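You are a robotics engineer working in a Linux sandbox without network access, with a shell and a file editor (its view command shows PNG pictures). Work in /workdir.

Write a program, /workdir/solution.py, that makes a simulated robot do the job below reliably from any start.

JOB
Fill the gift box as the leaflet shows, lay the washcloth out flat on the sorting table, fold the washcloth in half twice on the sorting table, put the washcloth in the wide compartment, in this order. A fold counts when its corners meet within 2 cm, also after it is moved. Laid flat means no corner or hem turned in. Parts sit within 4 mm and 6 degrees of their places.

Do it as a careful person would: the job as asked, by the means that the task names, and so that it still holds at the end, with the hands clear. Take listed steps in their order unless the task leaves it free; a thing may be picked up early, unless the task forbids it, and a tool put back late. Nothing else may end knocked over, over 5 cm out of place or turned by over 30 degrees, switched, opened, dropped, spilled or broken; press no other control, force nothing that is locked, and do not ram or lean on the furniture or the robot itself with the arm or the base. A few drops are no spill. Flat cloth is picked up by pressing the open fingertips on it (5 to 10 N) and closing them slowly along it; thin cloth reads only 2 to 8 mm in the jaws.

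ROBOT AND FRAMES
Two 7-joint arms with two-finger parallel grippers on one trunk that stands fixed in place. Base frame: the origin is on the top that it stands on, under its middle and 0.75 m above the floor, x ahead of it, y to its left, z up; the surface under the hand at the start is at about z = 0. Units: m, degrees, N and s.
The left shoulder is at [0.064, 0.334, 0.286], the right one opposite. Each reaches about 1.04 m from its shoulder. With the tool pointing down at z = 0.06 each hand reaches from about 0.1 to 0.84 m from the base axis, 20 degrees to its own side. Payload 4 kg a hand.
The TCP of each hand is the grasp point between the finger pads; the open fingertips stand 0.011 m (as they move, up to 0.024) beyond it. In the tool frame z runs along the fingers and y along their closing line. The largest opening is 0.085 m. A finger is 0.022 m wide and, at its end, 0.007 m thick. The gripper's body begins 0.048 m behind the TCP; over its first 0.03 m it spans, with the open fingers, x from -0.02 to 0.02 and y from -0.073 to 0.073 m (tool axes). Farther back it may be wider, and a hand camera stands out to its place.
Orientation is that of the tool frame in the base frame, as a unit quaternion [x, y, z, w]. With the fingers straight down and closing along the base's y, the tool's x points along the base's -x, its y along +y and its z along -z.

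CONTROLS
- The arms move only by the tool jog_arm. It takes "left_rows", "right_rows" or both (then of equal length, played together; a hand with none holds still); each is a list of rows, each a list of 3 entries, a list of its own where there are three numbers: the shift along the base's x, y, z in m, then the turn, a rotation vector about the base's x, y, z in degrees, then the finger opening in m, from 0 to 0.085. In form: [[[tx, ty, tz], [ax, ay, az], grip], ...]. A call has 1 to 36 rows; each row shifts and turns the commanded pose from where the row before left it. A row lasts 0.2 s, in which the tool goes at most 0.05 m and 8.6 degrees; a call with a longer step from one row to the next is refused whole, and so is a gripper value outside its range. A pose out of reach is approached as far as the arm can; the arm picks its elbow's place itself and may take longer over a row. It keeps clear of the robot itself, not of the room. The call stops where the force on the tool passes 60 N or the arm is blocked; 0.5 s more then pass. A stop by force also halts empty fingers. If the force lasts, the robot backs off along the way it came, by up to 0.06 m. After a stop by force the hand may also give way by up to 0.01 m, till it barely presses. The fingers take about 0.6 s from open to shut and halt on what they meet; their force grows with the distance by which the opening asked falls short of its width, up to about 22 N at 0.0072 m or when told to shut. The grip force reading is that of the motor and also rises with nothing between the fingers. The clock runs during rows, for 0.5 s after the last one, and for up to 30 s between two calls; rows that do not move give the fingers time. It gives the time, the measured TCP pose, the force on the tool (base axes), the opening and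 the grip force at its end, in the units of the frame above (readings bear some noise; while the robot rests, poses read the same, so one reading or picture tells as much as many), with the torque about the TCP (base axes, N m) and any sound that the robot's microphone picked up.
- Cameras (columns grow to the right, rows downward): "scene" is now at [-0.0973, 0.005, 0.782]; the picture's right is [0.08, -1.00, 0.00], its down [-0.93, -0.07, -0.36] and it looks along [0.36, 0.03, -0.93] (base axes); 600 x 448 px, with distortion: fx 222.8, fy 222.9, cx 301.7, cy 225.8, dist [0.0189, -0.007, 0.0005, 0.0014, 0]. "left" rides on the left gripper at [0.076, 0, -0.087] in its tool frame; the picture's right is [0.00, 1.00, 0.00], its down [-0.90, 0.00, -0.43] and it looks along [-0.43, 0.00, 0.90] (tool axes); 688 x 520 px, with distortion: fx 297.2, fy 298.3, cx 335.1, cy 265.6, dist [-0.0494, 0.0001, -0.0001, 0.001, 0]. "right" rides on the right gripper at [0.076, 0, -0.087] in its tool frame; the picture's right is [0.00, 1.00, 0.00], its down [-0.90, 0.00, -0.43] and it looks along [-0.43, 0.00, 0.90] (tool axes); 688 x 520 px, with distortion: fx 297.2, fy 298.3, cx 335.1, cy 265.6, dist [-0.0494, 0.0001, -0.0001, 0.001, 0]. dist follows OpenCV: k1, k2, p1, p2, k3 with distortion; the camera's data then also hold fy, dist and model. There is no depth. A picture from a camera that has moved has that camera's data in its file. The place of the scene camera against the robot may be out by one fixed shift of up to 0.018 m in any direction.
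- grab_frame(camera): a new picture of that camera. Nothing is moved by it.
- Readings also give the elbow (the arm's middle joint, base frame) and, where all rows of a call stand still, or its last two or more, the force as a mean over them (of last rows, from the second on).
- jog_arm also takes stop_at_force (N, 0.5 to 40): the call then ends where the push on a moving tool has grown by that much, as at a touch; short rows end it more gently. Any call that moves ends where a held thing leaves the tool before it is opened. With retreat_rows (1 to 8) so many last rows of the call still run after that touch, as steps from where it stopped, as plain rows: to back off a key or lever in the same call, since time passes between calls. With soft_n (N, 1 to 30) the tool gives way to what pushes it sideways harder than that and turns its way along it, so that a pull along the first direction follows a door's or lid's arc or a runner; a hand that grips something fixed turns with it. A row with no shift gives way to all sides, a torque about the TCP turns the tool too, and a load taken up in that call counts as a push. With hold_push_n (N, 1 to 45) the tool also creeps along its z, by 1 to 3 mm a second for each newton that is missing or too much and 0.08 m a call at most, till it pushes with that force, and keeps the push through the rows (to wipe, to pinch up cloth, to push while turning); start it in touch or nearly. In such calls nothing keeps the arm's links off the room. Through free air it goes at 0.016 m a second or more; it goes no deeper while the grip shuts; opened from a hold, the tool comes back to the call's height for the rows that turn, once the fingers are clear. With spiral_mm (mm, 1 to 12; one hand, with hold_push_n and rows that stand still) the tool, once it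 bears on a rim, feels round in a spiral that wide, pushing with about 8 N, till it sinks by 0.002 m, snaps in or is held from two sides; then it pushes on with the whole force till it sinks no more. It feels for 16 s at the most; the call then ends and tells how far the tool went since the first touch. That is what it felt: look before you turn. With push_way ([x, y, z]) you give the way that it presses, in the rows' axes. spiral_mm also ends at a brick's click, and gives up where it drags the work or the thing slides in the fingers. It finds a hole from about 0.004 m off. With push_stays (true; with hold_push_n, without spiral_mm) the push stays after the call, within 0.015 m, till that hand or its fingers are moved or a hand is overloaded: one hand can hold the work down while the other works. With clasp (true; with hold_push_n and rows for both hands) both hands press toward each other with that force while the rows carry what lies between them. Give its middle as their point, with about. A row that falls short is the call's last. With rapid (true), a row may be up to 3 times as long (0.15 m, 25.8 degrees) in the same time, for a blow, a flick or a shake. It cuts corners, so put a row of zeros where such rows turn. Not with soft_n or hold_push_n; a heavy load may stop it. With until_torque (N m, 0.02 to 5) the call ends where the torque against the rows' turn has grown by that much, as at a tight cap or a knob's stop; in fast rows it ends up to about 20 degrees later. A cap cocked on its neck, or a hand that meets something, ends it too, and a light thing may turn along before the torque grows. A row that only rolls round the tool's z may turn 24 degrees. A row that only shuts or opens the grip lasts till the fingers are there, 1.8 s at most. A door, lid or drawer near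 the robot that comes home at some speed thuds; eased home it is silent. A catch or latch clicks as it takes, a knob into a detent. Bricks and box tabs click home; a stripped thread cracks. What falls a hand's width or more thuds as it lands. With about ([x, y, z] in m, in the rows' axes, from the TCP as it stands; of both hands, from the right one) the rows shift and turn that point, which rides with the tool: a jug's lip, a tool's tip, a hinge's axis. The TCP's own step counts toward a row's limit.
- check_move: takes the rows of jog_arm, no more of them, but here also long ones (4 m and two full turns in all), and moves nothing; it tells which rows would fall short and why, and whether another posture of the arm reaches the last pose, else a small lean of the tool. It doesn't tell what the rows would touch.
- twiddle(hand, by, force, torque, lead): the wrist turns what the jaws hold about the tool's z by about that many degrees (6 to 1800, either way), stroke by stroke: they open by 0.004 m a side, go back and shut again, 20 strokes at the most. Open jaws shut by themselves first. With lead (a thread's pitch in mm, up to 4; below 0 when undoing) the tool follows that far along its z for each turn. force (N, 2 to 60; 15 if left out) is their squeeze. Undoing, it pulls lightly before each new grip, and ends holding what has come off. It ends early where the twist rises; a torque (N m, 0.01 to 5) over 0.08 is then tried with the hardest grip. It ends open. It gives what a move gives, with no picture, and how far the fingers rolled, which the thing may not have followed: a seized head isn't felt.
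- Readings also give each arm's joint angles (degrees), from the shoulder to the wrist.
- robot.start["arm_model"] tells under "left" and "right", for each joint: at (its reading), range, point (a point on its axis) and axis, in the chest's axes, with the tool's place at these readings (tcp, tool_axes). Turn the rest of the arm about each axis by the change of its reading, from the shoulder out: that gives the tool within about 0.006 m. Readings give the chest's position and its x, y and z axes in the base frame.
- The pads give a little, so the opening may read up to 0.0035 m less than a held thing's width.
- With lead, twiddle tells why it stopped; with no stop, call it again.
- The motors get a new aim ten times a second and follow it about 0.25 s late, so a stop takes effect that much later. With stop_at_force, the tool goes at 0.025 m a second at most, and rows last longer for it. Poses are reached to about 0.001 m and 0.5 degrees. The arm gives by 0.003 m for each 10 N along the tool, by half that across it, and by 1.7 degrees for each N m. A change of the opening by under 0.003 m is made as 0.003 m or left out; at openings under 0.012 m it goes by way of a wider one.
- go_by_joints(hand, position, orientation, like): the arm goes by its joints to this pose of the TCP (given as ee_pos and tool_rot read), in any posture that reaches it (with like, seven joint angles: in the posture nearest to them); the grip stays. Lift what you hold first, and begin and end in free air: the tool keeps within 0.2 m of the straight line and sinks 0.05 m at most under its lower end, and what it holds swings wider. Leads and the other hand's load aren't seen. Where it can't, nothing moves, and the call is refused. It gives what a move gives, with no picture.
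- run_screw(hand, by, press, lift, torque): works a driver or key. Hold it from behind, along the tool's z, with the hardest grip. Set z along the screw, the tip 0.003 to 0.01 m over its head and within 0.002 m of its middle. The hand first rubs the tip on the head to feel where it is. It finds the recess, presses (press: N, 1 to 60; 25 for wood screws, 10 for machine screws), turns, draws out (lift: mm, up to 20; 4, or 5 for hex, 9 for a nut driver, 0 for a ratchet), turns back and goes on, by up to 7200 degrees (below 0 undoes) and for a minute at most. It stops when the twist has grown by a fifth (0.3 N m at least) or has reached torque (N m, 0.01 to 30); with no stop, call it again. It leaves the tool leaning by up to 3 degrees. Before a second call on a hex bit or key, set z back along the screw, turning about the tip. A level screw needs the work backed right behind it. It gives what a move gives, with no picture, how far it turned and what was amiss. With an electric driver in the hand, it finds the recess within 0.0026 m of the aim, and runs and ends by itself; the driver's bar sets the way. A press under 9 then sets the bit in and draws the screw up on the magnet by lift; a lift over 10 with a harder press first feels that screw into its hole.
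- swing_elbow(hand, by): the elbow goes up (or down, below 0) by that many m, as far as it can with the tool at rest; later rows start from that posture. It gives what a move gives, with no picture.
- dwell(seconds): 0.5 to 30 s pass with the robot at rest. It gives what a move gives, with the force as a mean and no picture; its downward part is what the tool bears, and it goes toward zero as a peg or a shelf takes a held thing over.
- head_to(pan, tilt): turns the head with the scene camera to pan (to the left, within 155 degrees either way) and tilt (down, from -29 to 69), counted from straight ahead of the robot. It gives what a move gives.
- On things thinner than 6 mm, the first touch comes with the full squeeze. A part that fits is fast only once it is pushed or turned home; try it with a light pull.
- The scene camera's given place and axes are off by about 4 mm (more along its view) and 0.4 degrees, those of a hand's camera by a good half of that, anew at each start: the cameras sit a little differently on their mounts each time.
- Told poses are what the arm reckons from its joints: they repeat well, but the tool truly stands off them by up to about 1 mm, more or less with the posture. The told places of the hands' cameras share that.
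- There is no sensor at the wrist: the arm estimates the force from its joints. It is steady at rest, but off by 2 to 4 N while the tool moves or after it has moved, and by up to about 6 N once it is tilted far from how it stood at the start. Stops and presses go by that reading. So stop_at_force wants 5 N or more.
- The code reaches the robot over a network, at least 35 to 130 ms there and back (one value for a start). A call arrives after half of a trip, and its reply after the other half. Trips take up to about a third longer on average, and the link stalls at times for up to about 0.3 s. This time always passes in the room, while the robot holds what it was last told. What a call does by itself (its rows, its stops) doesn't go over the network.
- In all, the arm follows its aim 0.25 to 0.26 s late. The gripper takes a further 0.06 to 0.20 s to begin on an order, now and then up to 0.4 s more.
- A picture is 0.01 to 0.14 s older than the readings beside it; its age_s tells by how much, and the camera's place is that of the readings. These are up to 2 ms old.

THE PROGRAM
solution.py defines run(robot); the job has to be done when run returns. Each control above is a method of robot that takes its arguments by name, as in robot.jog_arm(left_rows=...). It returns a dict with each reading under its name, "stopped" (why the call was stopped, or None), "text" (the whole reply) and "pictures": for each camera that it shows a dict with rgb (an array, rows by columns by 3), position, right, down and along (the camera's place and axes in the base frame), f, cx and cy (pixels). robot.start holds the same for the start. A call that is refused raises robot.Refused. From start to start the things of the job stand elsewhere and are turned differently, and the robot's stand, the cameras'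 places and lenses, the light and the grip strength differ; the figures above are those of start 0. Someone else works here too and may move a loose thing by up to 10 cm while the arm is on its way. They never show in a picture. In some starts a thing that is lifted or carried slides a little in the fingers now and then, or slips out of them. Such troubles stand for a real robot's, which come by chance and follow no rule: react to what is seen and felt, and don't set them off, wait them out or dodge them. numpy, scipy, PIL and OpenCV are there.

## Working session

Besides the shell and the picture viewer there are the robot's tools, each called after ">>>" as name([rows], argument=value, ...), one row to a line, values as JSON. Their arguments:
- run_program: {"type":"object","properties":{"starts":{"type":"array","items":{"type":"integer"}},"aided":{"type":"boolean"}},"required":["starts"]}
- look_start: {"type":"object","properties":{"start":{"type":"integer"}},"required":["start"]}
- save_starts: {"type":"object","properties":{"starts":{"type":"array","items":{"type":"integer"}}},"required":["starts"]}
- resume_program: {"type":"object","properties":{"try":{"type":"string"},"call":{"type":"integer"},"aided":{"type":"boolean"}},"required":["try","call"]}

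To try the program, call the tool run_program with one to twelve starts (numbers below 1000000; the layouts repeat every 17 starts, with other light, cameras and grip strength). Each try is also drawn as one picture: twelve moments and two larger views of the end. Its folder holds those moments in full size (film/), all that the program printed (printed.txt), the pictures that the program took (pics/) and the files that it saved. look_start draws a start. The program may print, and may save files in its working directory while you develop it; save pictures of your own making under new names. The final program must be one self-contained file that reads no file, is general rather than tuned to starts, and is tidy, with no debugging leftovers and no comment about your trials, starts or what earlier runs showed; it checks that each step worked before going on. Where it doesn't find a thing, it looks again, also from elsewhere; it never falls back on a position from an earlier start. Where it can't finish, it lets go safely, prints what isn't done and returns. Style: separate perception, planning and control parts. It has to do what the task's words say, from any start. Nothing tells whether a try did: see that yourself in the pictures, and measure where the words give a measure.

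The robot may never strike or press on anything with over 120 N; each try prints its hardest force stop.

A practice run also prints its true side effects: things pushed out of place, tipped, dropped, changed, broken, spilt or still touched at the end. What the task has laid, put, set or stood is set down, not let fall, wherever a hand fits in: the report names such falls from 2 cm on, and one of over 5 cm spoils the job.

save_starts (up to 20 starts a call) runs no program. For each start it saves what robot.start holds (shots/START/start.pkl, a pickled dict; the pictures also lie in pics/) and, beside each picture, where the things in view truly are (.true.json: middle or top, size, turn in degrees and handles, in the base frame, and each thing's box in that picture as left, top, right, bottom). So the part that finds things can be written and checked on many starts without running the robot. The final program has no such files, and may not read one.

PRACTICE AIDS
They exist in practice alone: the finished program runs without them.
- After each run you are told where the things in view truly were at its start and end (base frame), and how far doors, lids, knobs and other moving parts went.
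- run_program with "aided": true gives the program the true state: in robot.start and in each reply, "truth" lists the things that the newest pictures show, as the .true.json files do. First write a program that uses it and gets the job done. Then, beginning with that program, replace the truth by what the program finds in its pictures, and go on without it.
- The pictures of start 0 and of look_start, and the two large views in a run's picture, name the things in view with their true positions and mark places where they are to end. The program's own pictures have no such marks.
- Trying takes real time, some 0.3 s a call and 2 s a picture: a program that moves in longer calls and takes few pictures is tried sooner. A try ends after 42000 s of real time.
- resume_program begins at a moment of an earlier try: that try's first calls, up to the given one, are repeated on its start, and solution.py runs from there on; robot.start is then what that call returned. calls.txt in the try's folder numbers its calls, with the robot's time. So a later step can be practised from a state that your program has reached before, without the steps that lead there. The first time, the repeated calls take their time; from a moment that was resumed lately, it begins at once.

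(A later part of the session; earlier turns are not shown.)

```bash
cd /workdir && ls && wc -l src/*.py dev/*.py && cat src/a_head.py src/b_geometry.py src/c_control.py
```

```text
dev
pics
runs
shots
solution.py
src
start0
tmp
   39 src/a_head.py
  119 src/b_geometry.py
  125 src/c_control.py
   90 src/d_view.py
  135 src/h_cloth_seen.py
  130 src/j_room.py
  190 src/k_cloth_plan.py
  319 src/p_cloth_job.py
   56 src/y_debug.py
  166 dev/base0.py
   14 dev/build.py
    5 dev/crop.py
   20 dev/layouts.py
   49 dev/mock.py
   15 dev/mont.py
   10 dev/run_flat.py
    4 dev/sub.py
 1486 total
"""Fill the gift box as its leaflet shows, then flatten, fold and pack the washcloth.

Parts: geometry, control (Arms), perception (views, box, parts, leaflet, cloth), planning
(Room and the plan_* functions) and the job itself. Units are metres, degrees and newtons.
"""
import copy
import itertools
import math
from contextlib import suppress
from dataclasses import dataclass, replace
from functools import cached_property

import cv2
import numpy as np
from scipy import ndimage
from scipy.optimize import least_squares, linear_sum_assignment
from scipy.spatial.transform import Rotation

HANDS = ("left", "right")
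OTHER = {"left": "right", "right": "left"}

# The robot's own build.
SHOULDER = {"left": np.array([0.06, 0.33, 0.286]), "right": np.array([0.06, -0.33, 0.286])}
UPPER_ARM, FOREARM, WRIST_TO_TCP = 0.4208, 0.3143, 0.3095
POST_RADIUS = 0.046
WIDE_OPEN = 0.085
CAMERA_OFFSET, CAMERA_HEIGHT = 0.076, 0.087

# The things of the job.
BOX_HALF = np.array([0.089, 0.1425])
BOX_FLOOR, BOX_RIM, BOX_WALL = 0.010, 0.056, 0.004
LEAFLET_HALF_WIDTH, LEAFLET_DEPTH, LEAFLET_RIDGE, LEAFLET_HEIGHT = 0.21, 0.193, 0.157, 0.265
CLOTH_SIDE = 0.264


class Failed(Exception):
    """A step did not work out; the text says which."""


# ======================================================================================
# Geometry
# ======================================================================================

UP = np.array([0.0, 0.0, 1.0])


def unit(angle):
    """Level unit vector at a bearing."""
    return np.array([math.cos(math.radians(angle)), math.sin(math.radians(angle)), 0.0])


def bearing(vector):
    return math.degrees(math.atan2(vector[1], vector[0]))


def wrap(angle, period=360.0):
    return (angle + period / 2) % period - period / 2


def at_height(point, z):
    return np.array([point[0], point[1], z])


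def span(a, b):
    """Level distance between two points."""
    return math.hypot(a[0] - b[0], a[1] - b[1])


@dataclass
class Frame:
    """A level frame: u along its yaw, v to the left of that, z up."""
    origin: np.ndarray
    yaw: float

    @property
    def axes(self):
        return np.array([unit(self.yaw), unit(self.yaw + 90), UP])

    def at(self, u, v, z=0.0):
        return self.to_base(np.array([u, v, z]))

    def to_base(self, points):
        return self.origin + np.asarray(points) @ self.axes

    def to_local(self, points):
        return (np.asarray(points) - self.origin) @ self.axes.T


def finger_length(opening):
    """How far the fingertips stand beyond the TCP."""
    return 0.024 - 0.013 * (opening / WIDE_OPEN) ** 2


@dataclass
class Pose:
    """A hand that points down, turned by `yaw` and then leant, with its opening.

    The camera sits on the side opposite to `yaw` and the fingers close square to it.
    `lean` is a level vector: the way the fingers point, as long as their angle.
    """
    p: np.ndarray
    yaw: float
    lean: np.ndarray = (0.0, 0.0, 0.0)
    grip: float = 0.0

    @property
    def rot(self):
        tilt = Rotation.from_rotvec(np.cross(self.lean, UP), degrees=True)
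        turn = Rotation.from_euler("z", self.yaw, degrees=True)
        return (tilt * turn).as_matrix() @ np.diag([-1.0, 1.0, -1.0])

    @property
    def tip(self):
        return self.p + self.rot[:, 2] * finger_length(self.grip)

    @classmethod
    def from_tip(cls, tip, yaw, lean=(0.0, 0.0, 0.0), grip=0.0):
        pose = cls(np.asarray(tip, float), yaw, np.asarray(lean, float), grip)
        return pose.shifted(-pose.rot[:, 2] * finger_length(grip))

    @classmethod
    def from_rotation(cls, p, rot, near_yaw, grip):
        way = rot[:, 2]
        lean = unit(bearing(way)) * math.degrees(math.acos(np.clip(-way[2], -1, 1)))
        upright = Rotation.from_rotvec(np.cross(UP, lean), degrees=True).apply(rot[:, 0])
        return cls(np.array(p, float), near_yaw + wrap(bearing(-upright) - near_yaw), lean, grip)

    def shifted(self, by):
        return replace(self, p=self.p + by)

    def raised(self, by):
        return self.shifted(UP * by)

    def opened(self, grip):
        return replace(self, grip=grip)

    def blend(self, other, share):
        def mix(a, b):
            return (1 - share) * np.asarray(a) + share * np.asarray(b)
        return Pose(mix(self.p, other.p), float(mix(self.yaw, other.yaw)),
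                    mix(self.lean, other.lean), other.grip)


def turn_between(a, b):
    return Rotation.from_matrix(b.rot @ a.rot.T).as_rotvec(degrees=True)


def wrist_bearing(hand, pose):
    """Bearing of the wrist from the shoulder; the yaw has one turn of travel from there."""
    return bearing(pose.p - WRIST_TO_TCP * pose.rot[:, 2] - SHOULDER[hand])


def wound(hand, pose):
    """The same pose with its yaw counted within the travel of the last joint."""
    start = wrist_bearing(hand, pose)
    return replace(pose, yaw=start + (pose.yaw - start) % 360)


# ======================================================================================
# Control
# ======================================================================================

class Stopped(Failed):
    """A move ended before its goal."""


class Arms:
    """Moves the hands through poses and keeps the latest readings."""

    ROWS_PER_CALL = 36
    TURN_PER_ROW = 8.0
    ARRIVED = 0.02

    def __init__(self, robot):
        self.robot = robot
        self.reading = robot.start
        self.mount = {hand: np.zeros(6) for hand in HANDS}
        self.grip = {hand: min(self.opening(hand), WIDE_OPEN) for hand in HANDS}
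        self.yaw = dict.fromkeys(HANDS, 0.0)
        self.yaw = {hand: wound(hand, self.pose(hand)).yaw for hand in HANDS}

    def pose(self, hand):
        rot = Rotation.from_quat(self.reading[hand + "_tool_rot"]).as_matrix()
        return Pose.from_rotation(self.reading[hand + "_ee_pos"], rot, self.yaw[hand],
                                  self.grip[hand])

    def opening(self, hand):
        return self.reading[hand + "_opening"]

    def force(self, hand):
        return np.array(self.reading[hand + "_ft_force"])

    def tips_apart(self):
        return np.linalg.norm(self.pose("left").tip - self.pose("right").tip)

    def look(self, camera):
        reply = self.robot.grab_frame(camera=camera)
        log_picture(self, camera, reply) #DBG
        view = View(reply["pictures"][camera])
        return view.remounted(self.mount[camera]) if camera in HANDS else view

    def wait(self, seconds):
        self.reading = self.robot.dwell(seconds=seconds)

    def _steps(self, paths, step):
        """Cut the hands' paths, played leg by leg together, into poses one row apart."""
        steps = {hand: [self.pose(hand)] for hand in paths}
        for leg in zip(*paths.values()):
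            starts = [poses[-1] for poses in steps.values()]
            count = max(math.ceil(max(
                np.linalg.norm(b.p - a.p) / step, 1e-6,
                math.hypot(abs(b.yaw - a.yaw) + 0.1 * np.linalg.norm(np.subtract(b.lean, a.lean)),
                           np.linalg.norm(np.subtract(b.lean, a.lean))) / self.TURN_PER_ROW))
                for a, b in zip(starts, leg))
            for poses, a, b in zip(steps.values(), starts, leg):
                poses += [a.blend(b, (k + 1) / count) for k in range(count)]
        return steps

    @staticmethod
    def _rows(poses):
        return [[(b.p - a.p).tolist(), turn_between(a, b).tolist(), float(b.grip)]
                for a, b in zip(poses, poses[1:])]

    def _play(self, steps, **options):
        """One call. Returns why it ended early, or None."""
        rows = {hand + "_rows": self._rows(poses) for hand, poses in steps.items()}
        self.reading = self.robot.jog_arm(**rows, **options)
        trouble = self.reading["stopped"]
        for hand, poses in steps.items():
            now = self.pose(hand)
            nearest = min(poses[::-1], key=lambda q: np.linalg.norm(q.p - now.p)
                          + 0.002 * abs(wrap(q.yaw - now.yaw)))
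            self.yaw[hand] = nearest.yaw
            self.grip[hand] = nearest.grip if trouble else poses[-1].grip
            slack = 0.3 if "out of reach" in self.reading["text"] else 1.0
            if not trouble and (np.linalg.norm(poses[-1].p - now.p) > self.ARRIVED * slack
                                or np.linalg.norm(turn_between(now, poses[-1])) > 12 * slack):
                trouble = f"the {hand} arm fell short"
        log_jog(self, steps, trouble) #DBG
        return trouble

    def move(self, paths, step=0.045, **options):
        """Follow `paths` ({hand: [poses]}) at `step` metres a row; raises Stopped."""
        steps = self._steps(paths, step)
        for first in range(0, len(next(iter(steps.values()))) - 1, self.ROWS_PER_CALL):
            trouble = self._play({hand: poses[first:first + self.ROWS_PER_CALL + 1]
                                  for hand, poses in steps.items()}, **options)
            if trouble:
                raise Stopped(trouble)

    def go(self, hand, *poses, step=0.045, **options):
        self.move({hand: list(poses)}, step, **options)

    def probe(self, goals, force=5.0):
        """Creep toward `goals` ({hand: pose}); True if a hand met resistance on the way."""
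        paths = {hand: [goal] for hand, goal in goals.items()}
        return bool(self._play(self._steps(paths, 0.02), stop_at_force=force))

    def press(self, hand, poses, force):
        """Play `poses`, one to a row, while the hand bears on what is under it."""
        now = self.pose(hand)
        poses = [pose.shifted(now.p - poses[0].p) for pose in poses]
        rows = [[(b.tip - a.tip).tolist(), [0.0, 0.0, 0.0], float(b.grip)]
                for a, b in zip(poses[:1] * 2 + poses, poses[:1] + poses)]
        self.reading = self.robot.jog_arm(**{hand + "_rows": rows}, hold_push_n=force)
        self.grip[hand] = poses[-1].grip

    def set_grip(self, hand, opening):
        self.go(hand, self.pose(hand).opened(opening))

    def can_follow(self, paths):
        """Ask the robot whether the paths are in reach and clear of its own body."""
        steps = self._steps(paths, 0.045)
        count = len(next(iter(steps.values()))) - 1
        picks = np.unique(np.linspace(0, count, min(count, 24) + 1).round().astype(int))
        rows = {hand + "_rows": self._rows([poses[k] for k in picks])
                for hand, poses in steps.items()}
        text = self.robot.check_move(**rows)["text"] #DBG
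        if "every row is in reach" not in text: print("   check:", text[:260]) #DBG
        return "every row is in reach" in text #DBG
        return "every row is in reach" in self.robot.check_move(**rows)["text"]
```

```bash
cd /workdir && cat src/d_view.py src/h_cloth_seen.py src/j_room.py
```

```text
# ======================================================================================
# Perception: cameras and colours
# ======================================================================================

class View:
    """A picture with its camera."""

    def __init__(self, picture):
        self.rgb = np.asarray(picture["rgb"])
        self.position = np.array(picture["position"], float)
        axes = np.array([picture[key] for key in ("right", "down", "along")], float)
        self.axes = Rotation.from_matrix(axes).as_matrix()
        self.matrix = np.array([[picture["f"], 0, picture["cx"]],
                                [0, picture.get("fy", picture["f"]), picture["cy"]], [0, 0, 1]])
        self.dist = np.array(picture.get("dist", np.zeros(5)), float)

    def remounted(self, error):
        """This view with its camera shifted (m) and turned (rad) in its own axes."""
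        view = copy.copy(self)
        view.position = self.position + error[:3] @ self.axes
        view.axes = Rotation.from_rotvec(error[3:]).as_matrix().T @ self.axes
        return view

    def project(self, points):
        local = (np.asarray(points) - self.position) @ self.axes.T
        depth = np.maximum(local[..., 2], 1e-4)
        x, y = local[..., 0] / depth, local[..., 1] / depth
        k1, k2, p1, p2 = self.dist[:4]
        r2 = np.minimum(x * x + y * y, 4.0)
        k = 1 + k1 * r2 + k2 * r2 * r2
        x, y = (x * k + 2 * p1 * x * y + p2 * (r2 + 2 * x * x),
                y * k + p1 * (r2 + 2 * y * y) + 2 * p2 * x * y)
        pixels = np.stack([x, y], -1) * np.diag(self.matrix)[:2] + self.matrix[:2, 2]
        return np.clip(pixels, -1e4, 1e4)

    def rays(self, pixels):
        flat = cv2.undistortPoints(np.array(pixels, float).reshape(-1, 1, 2), self.matrix, self.dist)
        return np.column_stack([flat.reshape(-1, 2), np.ones(len(flat))]) @ self.axes

    def on_level(self, pixels, z):
        """Where the pixels' rays meet the level at height z."""
        rays = self.rays(pixels)
        return self.position + rays * (z - self.position[2]) / rays[:, 2:]

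    @cached_property
    def log_rgb(self):
        return np.log(cv2.GaussianBlur(self.rgb.astype(np.float32), (0, 0), 0.7) + 4)

    @cached_property
    def magenta(self):
        """Red and blue against green: little changed by shadow or by warm or cold light."""
        return self.log_rgb @ np.float32([1, -2, 1])

    @cached_property
    def past_fingers(self):
        """The part of a hand camera's picture that open fingers leave free."""
        rows, columns = np.indices(self.rgb.shape[:2])
        x = (columns - self.matrix[0, 2]) / self.matrix[0, 0]
        y = (rows - self.matrix[1, 2]) / self.matrix[1, 1]
        return (y < 0.11) | ((abs(x) < 0.3) & (y < 0.58))

    def sample(self, image, points):
        """Values of `image` (as large as the picture) at points in the room; 0 outside."""
        pixels = self.project(points).astype(np.float32)
        flat = pixels if pixels.ndim == 3 else pixels[None]
        values = cv2.remap(np.asarray(image, np.float32), flat[..., 0], flat[..., 1],
                           cv2.INTER_LINEAR)
        return values if pixels.ndim == 3 else values[0]


class Grid:
    """A raster on a level of the room, for pictures seen from straight above."""

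    def __init__(self, frame, u_range, v_range, cell):
        self.frame, self.cell = frame, cell
        self.u, self.v = np.arange(*u_range, cell), np.arange(*v_range, cell)

    def points(self, z):
        u, v = np.meshgrid(self.u, self.v)
        return self.frame.to_base(np.stack([u, v, np.full_like(u, z)], -1))

    def to_base(self, cells, z=0.0):
        """Points in the room for (column, row) pairs."""
        local = np.asarray(cells, float) * self.cell + [self.u[0], self.v[0]]
        return self.frame.to_base(np.concatenate([local, np.full_like(local[..., :1], z)], -1))

    def to_cells(self, points):
        return (self.frame.to_local(points)[..., :2] - [self.u[0], self.v[0]]) / self.cell


# ======================================================================================
# Perception: the washcloth
# ======================================================================================

PINK = 0.26


@dataclass
class Corner:
    """A convex corner of the cloth's outline."""
    point: np.ndarray
    inward: float
    angle: float
    blunt: float
    index: int

    @property
    def flaw(self):
        """0 for a crisp right angle, 1 and more for what is unlike the corner of a hem."""
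        return max(abs(self.angle - 88) / 20, self.blunt / 0.006)


class Outline:
    """The cloth's rim on the table: evenly spaced points, anticlockwise."""

    SPACING = 0.002

    def __init__(self, points, seen):
        lengths = np.r_[0, np.cumsum(np.linalg.norm(np.diff(points, axis=0), axis=1))]
        along = np.arange(0, lengths[-1], self.SPACING)
        self.points = np.column_stack([np.interp(along, lengths, points[:, k]) for k in range(3)])
        self.seen = np.interp(along, lengths, seen.astype(float)) > 0.99
        moments = cv2.moments(self.points[:, :2].astype(np.float32) * 1000)
        self.area = moments["m00"] / 1e6
        self.centre = np.array([moments["m10"], moments["m01"], 0]) / moments["m00"] / 1000

    @property
    def whole(self):
        return self.seen.mean() > 0.97

    def stretch(self, index, start, end):
        """Indices of the points from `start` to `end` metres along the rim from `index`."""
        steps = np.arange(round(start / self.SPACING), round(end / self.SPACING) + 1)
        return (index + steps) % len(self.points)

    def line(self, index, start, end):
        """Middle and direction of the rim over a stretch."""
        points = self.points[self.stretch(index, start, end)]
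        way = np.linalg.svd(points - points.mean(0))[2][0]
        return points.mean(0), way * np.sign(way @ (points[-1] - points[0]))

    @cached_property
    def corners(self):
        reach = round(0.016 / self.SPACING)
        back = self.points - np.roll(self.points, reach, 0)
        ahead = np.roll(self.points, -reach, 0) - self.points
        turn = np.degrees(np.arctan2(np.cross(back, ahead)[:, 2], (back * ahead).sum(1)))
        peaks = (turn > 35) & (turn == ndimage.maximum_filter1d(turn, 2 * reach + 1, mode="wrap"))
        found = []
        for index in np.flatnonzero(peaks):
            if not self.seen[self.stretch(index, -0.012, 0.012)].all():
                continue
            (a, into), (b, out) = self.line(index, -0.03, -0.005), self.line(index, 0.005, 0.03)
            angle = 180 - wrap(bearing(out) - bearing(into)) % 360
            if not 15 < angle < 150:
                continue
            apex = a + into * np.cross(b - a, out)[2] / np.cross(into, out)[2]
            inward = out - into
            near = self.points[self.stretch(index, -0.012, 0.012)]
            blunt = max(0.0, ((near - apex) @ unit(bearing(inward))).min())
            point = apex + unit(bearing(inward)) * max(0.0, blunt - 0.0015)
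            found.append(Corner(point, bearing(inward), angle, blunt, int(index)))
        return found

    def corner_near(self, point, within):
        near = [corner for corner in self.corners if span(corner.point, point) < within]
        return min(near, key=lambda corner: span(corner.point, point), default=None)

    def rectangle(self):
        """Frame and sides of the tightest rectangle around the rim."""
        centre, sides, yaw = cv2.minAreaRect(self.points[:, :2].astype(np.float32) * 1000)
        return Frame(at_height(centre, 0) / 1000, yaw), np.array(sides) / 1000


def find_cloth(view, room, z=0.004, on_hand=True):
    """Outline of the largest pink patch on the table outside the box, or None."""
    bright = cv2.blur(view.rgb.max(2), (3, 3)) > 0.22 * np.median(view.rgb)
    free = view.past_fingers if on_hand else np.ones_like(bright)
    pink = (view.magenta > PINK) & (view.log_rgb[..., 0] > view.log_rgb[..., 2] - 0.05)
    mask = cv2.morphologyEx((pink & bright & free).astype(np.uint8), cv2.MORPH_OPEN, np.ones((2, 2)))
    mask = np.roll(mask, (-1, -1), (0, 1)) | mask & pink
    open_view = cv2.erode((free & bright).astype(np.uint8), np.ones((7, 7)), borderValue=0)
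    best = None
    for contour in cv2.findContours(mask, cv2.RETR_EXTERNAL, cv2.CHAIN_APPROX_NONE)[0]:
        pixels = contour[::-1 if cv2.contourArea(contour, True) > 0 else 1, 0]
        if cv2.contourArea(contour) < 150 or (view.rays(pixels)[:, 2] > -0.2).any():
            continue
        smooth = ndimage.gaussian_filter1d(pixels.astype(float), 1.0, axis=0, mode="wrap")
        outline = Outline(view.on_level(smooth, z), open_view[pixels[:, 1], pixels[:, 0]] > 0)
        if (outline.area > 0.0012 and not room.over_box(outline.centre)
                and (best is None or outline.area > best.area)):
            best = outline
    return best


def flat_corners(outline):
    """The four corners, anticlockwise, if the outline is that of the whole cloth lying flat."""
    corners = sorted((corner for corner in outline.corners if corner.flaw < 1.3),
                     key=lambda corner: -span(corner.point, outline.centre))[:4]
    corners.sort(key=lambda corner: corner.index)
    if len(corners) < 4 or outline.area < 0.93 * CLOTH_SIDE ** 2:
        return None
    sides = [span(a.point, b.point) for a, b in zip(corners, corners[1:] + corners[:1])]
    return corners if min(sides) > CLOTH_SIDE - 0.018 else None


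def cloth_frame(outline, near_yaw):
    """Frame and sides of the rectangle around the cloth, with its u near `near_yaw`."""
    frame, sides = outline.rectangle()
    yaw = near_yaw + wrap(frame.yaw - near_yaw, 90)
    return Frame(frame.origin, yaw), sides if abs(wrap(yaw - frame.yaw, 180)) < 45 else sides[::-1]


def free_hems(outline):
    """Pairs of crisp corners, in anticlockwise order, with a whole straight hem between them."""
    crisp = [corner for corner in outline.corners if corner.flaw < 1]
    pairs = []
    for a, b in zip(crisp, crisp[1:] + crisp[:1]):
        length = span(a.point, b.point)
        along_rim = (b.index - a.index) % len(outline.points) * outline.SPACING
        if abs(length - CLOTH_SIDE) < 0.025 and along_rim < 1.12 * length:
            pairs.append((a, b))
    return pairs


# ======================================================================================
# Planning: room and reach
# ======================================================================================

def hand_hull(opening):
    """Points on the outside of the gripper, its camera and the wrist, in the tool frame."""
    tip, half = finger_length(opening), opening / 2
    edge = np.array([[0.011, half + 0.007, tip], [0.011, half + 0.012, tip - 0.036],
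                     [0.02, half + 0.029, tip - 0.041], [0.02, 0.063 + half / 4, -0.055],
                     [0.02, 0.063 + half / 4, -0.065], [0.03, 0.045, -0.085]])
    finger = np.concatenate([np.linspace(a, b, 5) for a, b in zip(edge, edge[1:])])
    fingers = [finger * [x, y, 1] for x in (-1, 0, 1) for y in (-1, 1)]
    blocks = [list(itertools.product(*sides)) for sides in (
        ((0.064, 0.098), (-0.016, 0.016), (-0.113, -0.08)),
        ((-0.056, -0.028), (-0.02, 0.02), (-0.117, -0.08)),
        ((0.078,), (-0.046, 0, 0.046), (-0.166, -0.14)))]
    wrist = [unit(angle) * POST_RADIUS + UP * z for angle in range(0, 360, 45)
             for z in np.arange(-0.31, -0.09, 0.035)]
    return np.concatenate(fingers + blocks + [wrist])


def block_distance(points, low, high):
    beyond = np.maximum(np.subtract(low, points), np.subtract(points, high))
    return np.linalg.norm(np.maximum(beyond, 0), axis=-1) + np.minimum(beyond.max(-1), 0)


def post_distance(points, foot, radius, height):
    aside = np.linalg.norm(points[..., :2] - np.asarray(foot)[:2], axis=-1) - radius
    return np.maximum(aside, points[..., 2] - height)


class Room:
    """What the hands and the cloth have to keep clear of."""

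    def __init__(self):
        self.leaflet = None
        self.box = None

    def over_box(self, point):
        return self.box is not None and (abs(self.box.to_local(point)[:2]) < BOX_HALF).all()

    @staticmethod
    def to_robot(points, reserve):
        mast = np.minimum(post_distance(points, (0, 0), POST_RADIUS, 0.06),
                          block_distance(points, (-0.1, -0.028, 0.05), (0.066, 0.028, 0.1)))
        pole = block_distance(points, (-0.12, -0.025, 0.1), (0.015, 0.025, 0.6))
        return np.minimum.reduce([mast, pole] + [
            post_distance(points, SHOULDER[hand], POST_RADIUS, 0.33) - reserve for hand in HANDS])

    def to_leaflet(self, points):
        u, v, z = np.moveaxis(self.leaflet.to_local(points), -1, 0)
        front = (z * LEAFLET_RIDGE - v * LEAFLET_HEIGHT) / math.hypot(LEAFLET_RIDGE, LEAFLET_HEIGHT)
        faces = np.maximum.reduce([front, v - LEAFLET_DEPTH, z - LEAFLET_HEIGHT])
        side = abs(u) - LEAFLET_HALF_WIDTH
        return np.where((side > 0) & (faces > 0), np.hypot(side, faces), np.maximum(side, faces))

    def to_box(self, points):
        local = self.box.to_local(points)
        return np.minimum(
            block_distance(local, (*-BOX_HALF, -1), (*BOX_HALF, BOX_RIM)),
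            block_distance(local, (*(-BOX_HALF - 0.012), -1), (*(BOX_HALF + 0.012), 0.02)))

    def distance(self, points, reserve=0.0):
        points = np.asarray(points)
        return np.minimum.reduce([self.to_robot(points, reserve), self.to_leaflet(points),
                                  self.to_box(points)])

    def clearance(self, *poses):
        """Least room around the hand; the robot keeps a reserve of its own from its posts."""
        hulls = [pose.p + hand_hull(pose.grip) @ pose.rot.T for pose in poses]
        return self.distance(np.concatenate(hulls), reserve=0.013).min()


def in_reach(hand, pose):
    """Whether the arm, elbow up, can take the pose with the yaw as it is counted."""
    way = pose.rot[:, 2]
    arm = pose.p - WRIST_TO_TCP * way - SHOULDER[hand]
    length = np.linalg.norm(arm)
    if not 0.252 < length < UPPER_ARM + FOREARM - 0.008:
        return False
    along = arm / length
    across = UP - along * along[2]
    part = (length ** 2 + UPPER_ARM ** 2 - FOREARM ** 2) / (2 * length)
    elbow = along * part + across / np.linalg.norm(across) * math.sqrt(UPPER_ARM ** 2 - part ** 2)
    bend = math.degrees(math.acos(np.clip((arm - elbow) @ way / FOREARM, -1, 1)))
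    return bend < 114 and 10 < pose.yaw - wrist_bearing(hand, pose) < 350


def leans(most, step=5):
    """Level lean vectors up to `most` degrees, the smallest first."""
    return [np.zeros(3)] + [unit(way) * size for size in range(step, most + 1, step)
                            for way in range(0, 360, 30)]


def plan_pose(room, hand, tip, yaw, lean=(0, 0, 0), grips=(0.0,), margin=0.008, most=40):
    """The pose nearest to the wanted lean that has its fingertips at `tip`, or None."""
    for extra in leans(most):
        poses = [Pose.from_tip(tip, yaw, extra + lean, grip) for grip in grips]
        if in_reach(hand, poses[0]) and room.clearance(*poses) > margin:
            return poses[0]
    return None


def plan_view(room, hand, target, height, yaws):
    """An open hand whose camera is `height` above `target`, with it in the free part of the picture."""
    for extra in leans(30):
        for yaw in yaws:
            pose = Pose(np.zeros(3), yaw, extra, WIDE_OPEN)
            camera = pose.rot @ [CAMERA_OFFSET, 0, -CAMERA_HEIGHT]
            sight = pose.rot @ [-0.14, 0, 1]
            pose = wound(hand, pose.shifted(target - camera - sight * height))
            if in_reach(hand, pose) and room.clearance(pose) > 0.025:
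                return pose
    raise Failed("no place to look from")


def plan_route(room, start, goal, lowest=0.09):
    """Poses that lead from `start` to `goal` over whatever stands between."""
    def clear(a, b):
        return room.clearance(*(a.blend(b, share) for share in np.linspace(0, 1, 13)))

    need = min(0.025, room.clearance(start) - 0.003, room.clearance(goal) - 0.003)
    for height in np.arange(lowest, 0.4, 0.04):
        up = start.raised(max(0.0, height - start.p[2]))
        over = goal.raised(max(0.0, height - goal.p[2]))
        if clear(up, over) > need:
            break
    return [pose for pose, end in ((up, start), (over, goal)) if pose.p[2] > end.p[2]] + [goal]
```

```bash
cd /workdir && cat src/k_cloth_plan.py
```

```text
# ======================================================================================
# Planning: the washcloth
# ======================================================================================

# The cloth is worked on between the camera mast and the post of the right arm.
LANE = at_height(SHOULDER["right"] * 0.45, 0)
PARKED = {"left": Pose(np.array([0.42, 0.12, 0.38]), 150.0, np.zeros(3), WIDE_OPEN),
          "right": Pose(np.array([0.42, -0.5, 0.3]), 150.0, np.zeros(3), WIDE_OPEN)}
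HEM_IN_HAND = CLOTH_SIDE - 0.021


@dataclass
class Pinch:
    """One finger pins the cloth inside its rim and the other sweeps the rim against it."""
    point: np.ndarray
    inward: float
    yaw: float
    lean: np.ndarray
    depth: float = 0.028
    opening: float = 0.038
    force: float = 8.0

    def pose(self, opening, z=0.0):
        pose = Pose.from_tip(at_height(self.point + unit(self.inward) * self.depth, z),
                             self.yaw, self.lean, opening)
        across = pose.rot[:, 1] * np.sign(pose.rot[:, 1] @ unit(self.inward))
        return pose.shifted(-across * opening / 2)


def plan_pinch(room, hand, point, inward, suits=None, lean=0.0, swings=(0, 15, -15), **size):
    """The best pinch of the rim at `point` that is clear and that `suits` what follows."""
    options = sorted(itertools.product(swings, (0, -4, 3), (0, 5, -5, 10, -10, 15, -15)),
                     key=lambda o: abs(o[0]) / 3 + abs(o[1]) + abs(o[2]))
    for swing, more, aside in options:
        way = inward + swing
        for side in (90, -90):
            pinch = Pinch(point, way, way + side,
                          unit(way) * (lean + more) + unit(way + 90) * aside, **size)
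            pinch.yaw = wound(hand, pinch.pose(0.0)).yaw
            poses = [pinch.pose(pinch.opening, 0.003), pinch.pose(0.0, 0.003)]
            if (all(in_reach(hand, pose) for pose in poses + [poses[0].raised(0.07)])
                    and room.clearance(*poses) > 0.002 and (suits is None or suits(pinch))):
                return pinch
    return None


def plan_lane(room):
    """The longest free strip of table through the lane: its far end and its bearing."""
    best = None
    for way in range(-24, 13, 3):
        along = np.arange(0.1, 0.31, 0.005)
        free = room.distance(LANE + along[:, None] * unit(way) + UP * 0.01) > 0.055
        length = along[np.argmin(np.r_[free[:-1], False])]
        if best is None or length - 0.0005 * abs(way + 6) > best[0]:
            best = length - 0.0005 * abs(way + 6), LANE + unit(way) * length, way
    return best[1:]


def plan_way(room, hand, marks, lean=(0, 0, 0)):
    """Poses through `marks`, pairs of a place for the fingertips and a yaw, leant as needed."""
    poses = []
    for tip, yaw in marks:
        pose = plan_pose(room, hand, tip, yaw, poses[-1].lean * 0.7 if poses else lean, margin=0.01)
        if pose is None:
            raise Failed("no room to carry the cloth")
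        poses.append(pose)
    return poses


def plan_trail(room, lane):
    """The left hand hangs the cloth over the far end of the lane and trails it to the near end."""
    far, way = lane
    marks = [(0.0, 0.385), (0.01, 0.35), (0.12, 0.25), (0.18, 0.195), (0.24, 0.14), (0.33, 0.035)]
    return plan_way(room, "left", [(far - unit(way) * along + UP * z, way + 90 - 60 * along)
                                   for along, z in marks])


def plan_drape(room, spread, right_yaw):
    """Hung by two opposite corners, the cloth is draped so that a third lands in the open."""
    shared = [(0.03, 0.25), (0.06, 0.235), (0.055, 0.205), (-0.02, 0.135)]
    left = [spread.at(-0.12, v, z) for v, z in shared + [(-0.11, 0.04)]]
    right = [spread.at(0.15, v, z) for v, z in shared] + [spread.at(0.115, -0.04, 0.045)]
    return {"left": plan_way(room, "left", [(tip, spread.yaw + 90) for tip in left]),
            "right": plan_way(room, "right", [(tip, right_yaw) for tip in right])}


def plan_nudge(room):
    """Poses that ease the leaflet back where it leaves too little table for the cloth, or None."""
    u, v, _ = room.leaflet.to_local(SHOULDER["right"])
    by = min(0.038, v + POST_RADIUS + CLOTH_SIDE + 0.052)
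    if by < 0.008:
        return None
    z = 0.03
    touch = z * LEAFLET_RIDGE / LEAFLET_HEIGHT - 0.011
    return [wound("left", Pose.from_tip(room.leaflet.at(u, touch + push, z), room.leaflet.yaw + 90))
            for push in (-0.015, by)]


def plan_spread(room):
    """Where the flat cloth has most room. The frame's v points from the robot to the leaflet."""
    side = np.linspace(-1, 1, 11)
    rim = np.concatenate([np.column_stack(pair) for one in (np.ones(11), -np.ones(11))
                          for pair in ((side, one), (one, side))]) * CLOTH_SIDE / 2
    rim = np.column_stack([rim, np.full(len(rim), 0.003)])
    u, v = np.meshgrid(np.arange(-0.08, 0.081, 0.008), np.arange(-0.03, 0.031, 0.002))
    shifts = np.column_stack([u.ravel(), v.ravel(), np.zeros(u.size)])
    best = None
    for turn in range(-12, 13, 3):
        post = Frame(at_height(SHOULDER["right"], 0), room.leaflet.yaw + turn)
        centres = post.to_base(shifts + [-0.05, POST_RADIUS + CLOTH_SIDE / 2 + 0.02, 0])
        points = centres[:, None] + rim @ post.axes
        far_corners = room.to_leaflet(points[:, [0, 10]]).min(1) - 0.008
        mast = np.linalg.norm(points[..., :2], axis=-1).min(1) - POST_RADIUS
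        hand = room.to_robot(centres + [0.11, -CLOTH_SIDE / 2, 0.2] @ post.axes, 0.03)
        tight = np.minimum.reduce([room.distance(points).min(1), far_corners, hand])
        score = (np.minimum(tight, 0.02) + 0.15 * np.minimum(mast, 0.05)
                 + 0.1 * np.minimum(room.to_box(points).min(1), 0.04) - 0.0001 * abs(turn))
        if best is None or score.max() > best[0]:
            best = score.max(), Frame(centres[score.argmax()], post.yaw)
    return best[1]


SIDE = {"left": -1, "right": 1}


def square_yaw(hand, pinch, hem, spread):
    """Yaw at which the hem that leaves a pinch toward `hem` runs untwisted to the other hand."""
    wanted = spread.yaw + 90 + 90 * SIDE[hand]
    pad_end = pinch.inward + math.copysign(90, wrap(hem - pinch.inward))
    return pinch.yaw + wrap(wanted - hem) + wrap(hem - pad_end)


def plan_hem_pinch(room, hand, corner, far_end, spread, either_way=True):
    """A pinch of `corner` that lets the hem toward `far_end` be laid; with its square yaw."""
    hem = bearing(far_end - corner.point)
    wanted = (0, 180) if hand == "left" and either_way else (180,)

    def suits(pinch):
        return any(abs(square_yaw(hand, pinch, hem, spread) - spread.yaw - turn) < 1
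                   for turn in wanted)

    pinch = plan_pinch(room, hand, corner.point, corner.inward, suits)
    return pinch and (pinch, square_yaw(hand, pinch, hem, spread))


def plan_set_down(room, hand, tip, square, turn, lean):
    """Pose that sets a held corner down, turned from the `square` yaw by as much of `turn` as fits."""
    for most in (15, 40):
        for share in (1.0, 0.6, 1.4, 1.8, 0.2):
            pose = plan_pose(room, hand, tip, square + turn * share, lean, (0.0, 0.018), 0.003, most)
            if pose is not None:
                return pose
    raise Failed("no room to set the cloth down")


def plan_stretch(spread, squares, width):
    """Poses in which the hands hold one hem `width` long, with the cloth hanging free."""
    return {hand: Pose.from_tip(spread.at(SIDE[hand] * width / 2 + 0.015, 0.05, 0.29),
                                squares[hand] - 20 * SIDE[hand], unit(spread.yaw - 90) * 5)
            for hand in HANDS}


def plan_lay(room, spread, squares, width):
    """Paths on which both hands hang the cloth by one hem and lay it down on `spread`."""
    hanging = CLOTH_SIDE - 0.02
    marks = [(0.09, 0.04), (0.0, 0.03), (0.0, 0.012), (0.045, -0.03), (0.09, -0.073),
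             (0.135, -0.118), (0.18, -0.163), (0.215, -0.2)]
    paths = {}
    for hand, side in SIDE.items():
        def tip(along, z):
            return spread.at(side * width / 2, along - CLOTH_SIDE / 2, z)
        end = plan_set_down(room, hand, tip(hanging + 0.003, 0.008), squares[hand], -45 * side,
                            np.zeros(3))
        yaws = np.interp([along for along, _ in marks], (0.1, hanging),
                         (squares[hand] - 20 * side, end.yaw))
        paths[hand] = plan_way(room, hand, [(tip(along, hanging + above), yaw)
                                            for (along, above), yaw in zip(marks, yaws)]) + [end]
    return paths


FOLD_ARC = [(0.115, 0.125), (0.055, 0.072), (0.012, 0.03), (0.0, 0.0)]


def plan_fold_over(room, hand, target, back, yaws):
    """Poses that carry a held edge down to `target`, coming from the bearing `back`."""
    marks = [(target + unit(back) * along + UP * above, np.interp(along, (0.02, 0.16), yaws[::-1]))
             for along, above in FOLD_ARC]
    return plan_way(room, hand, marks)
```

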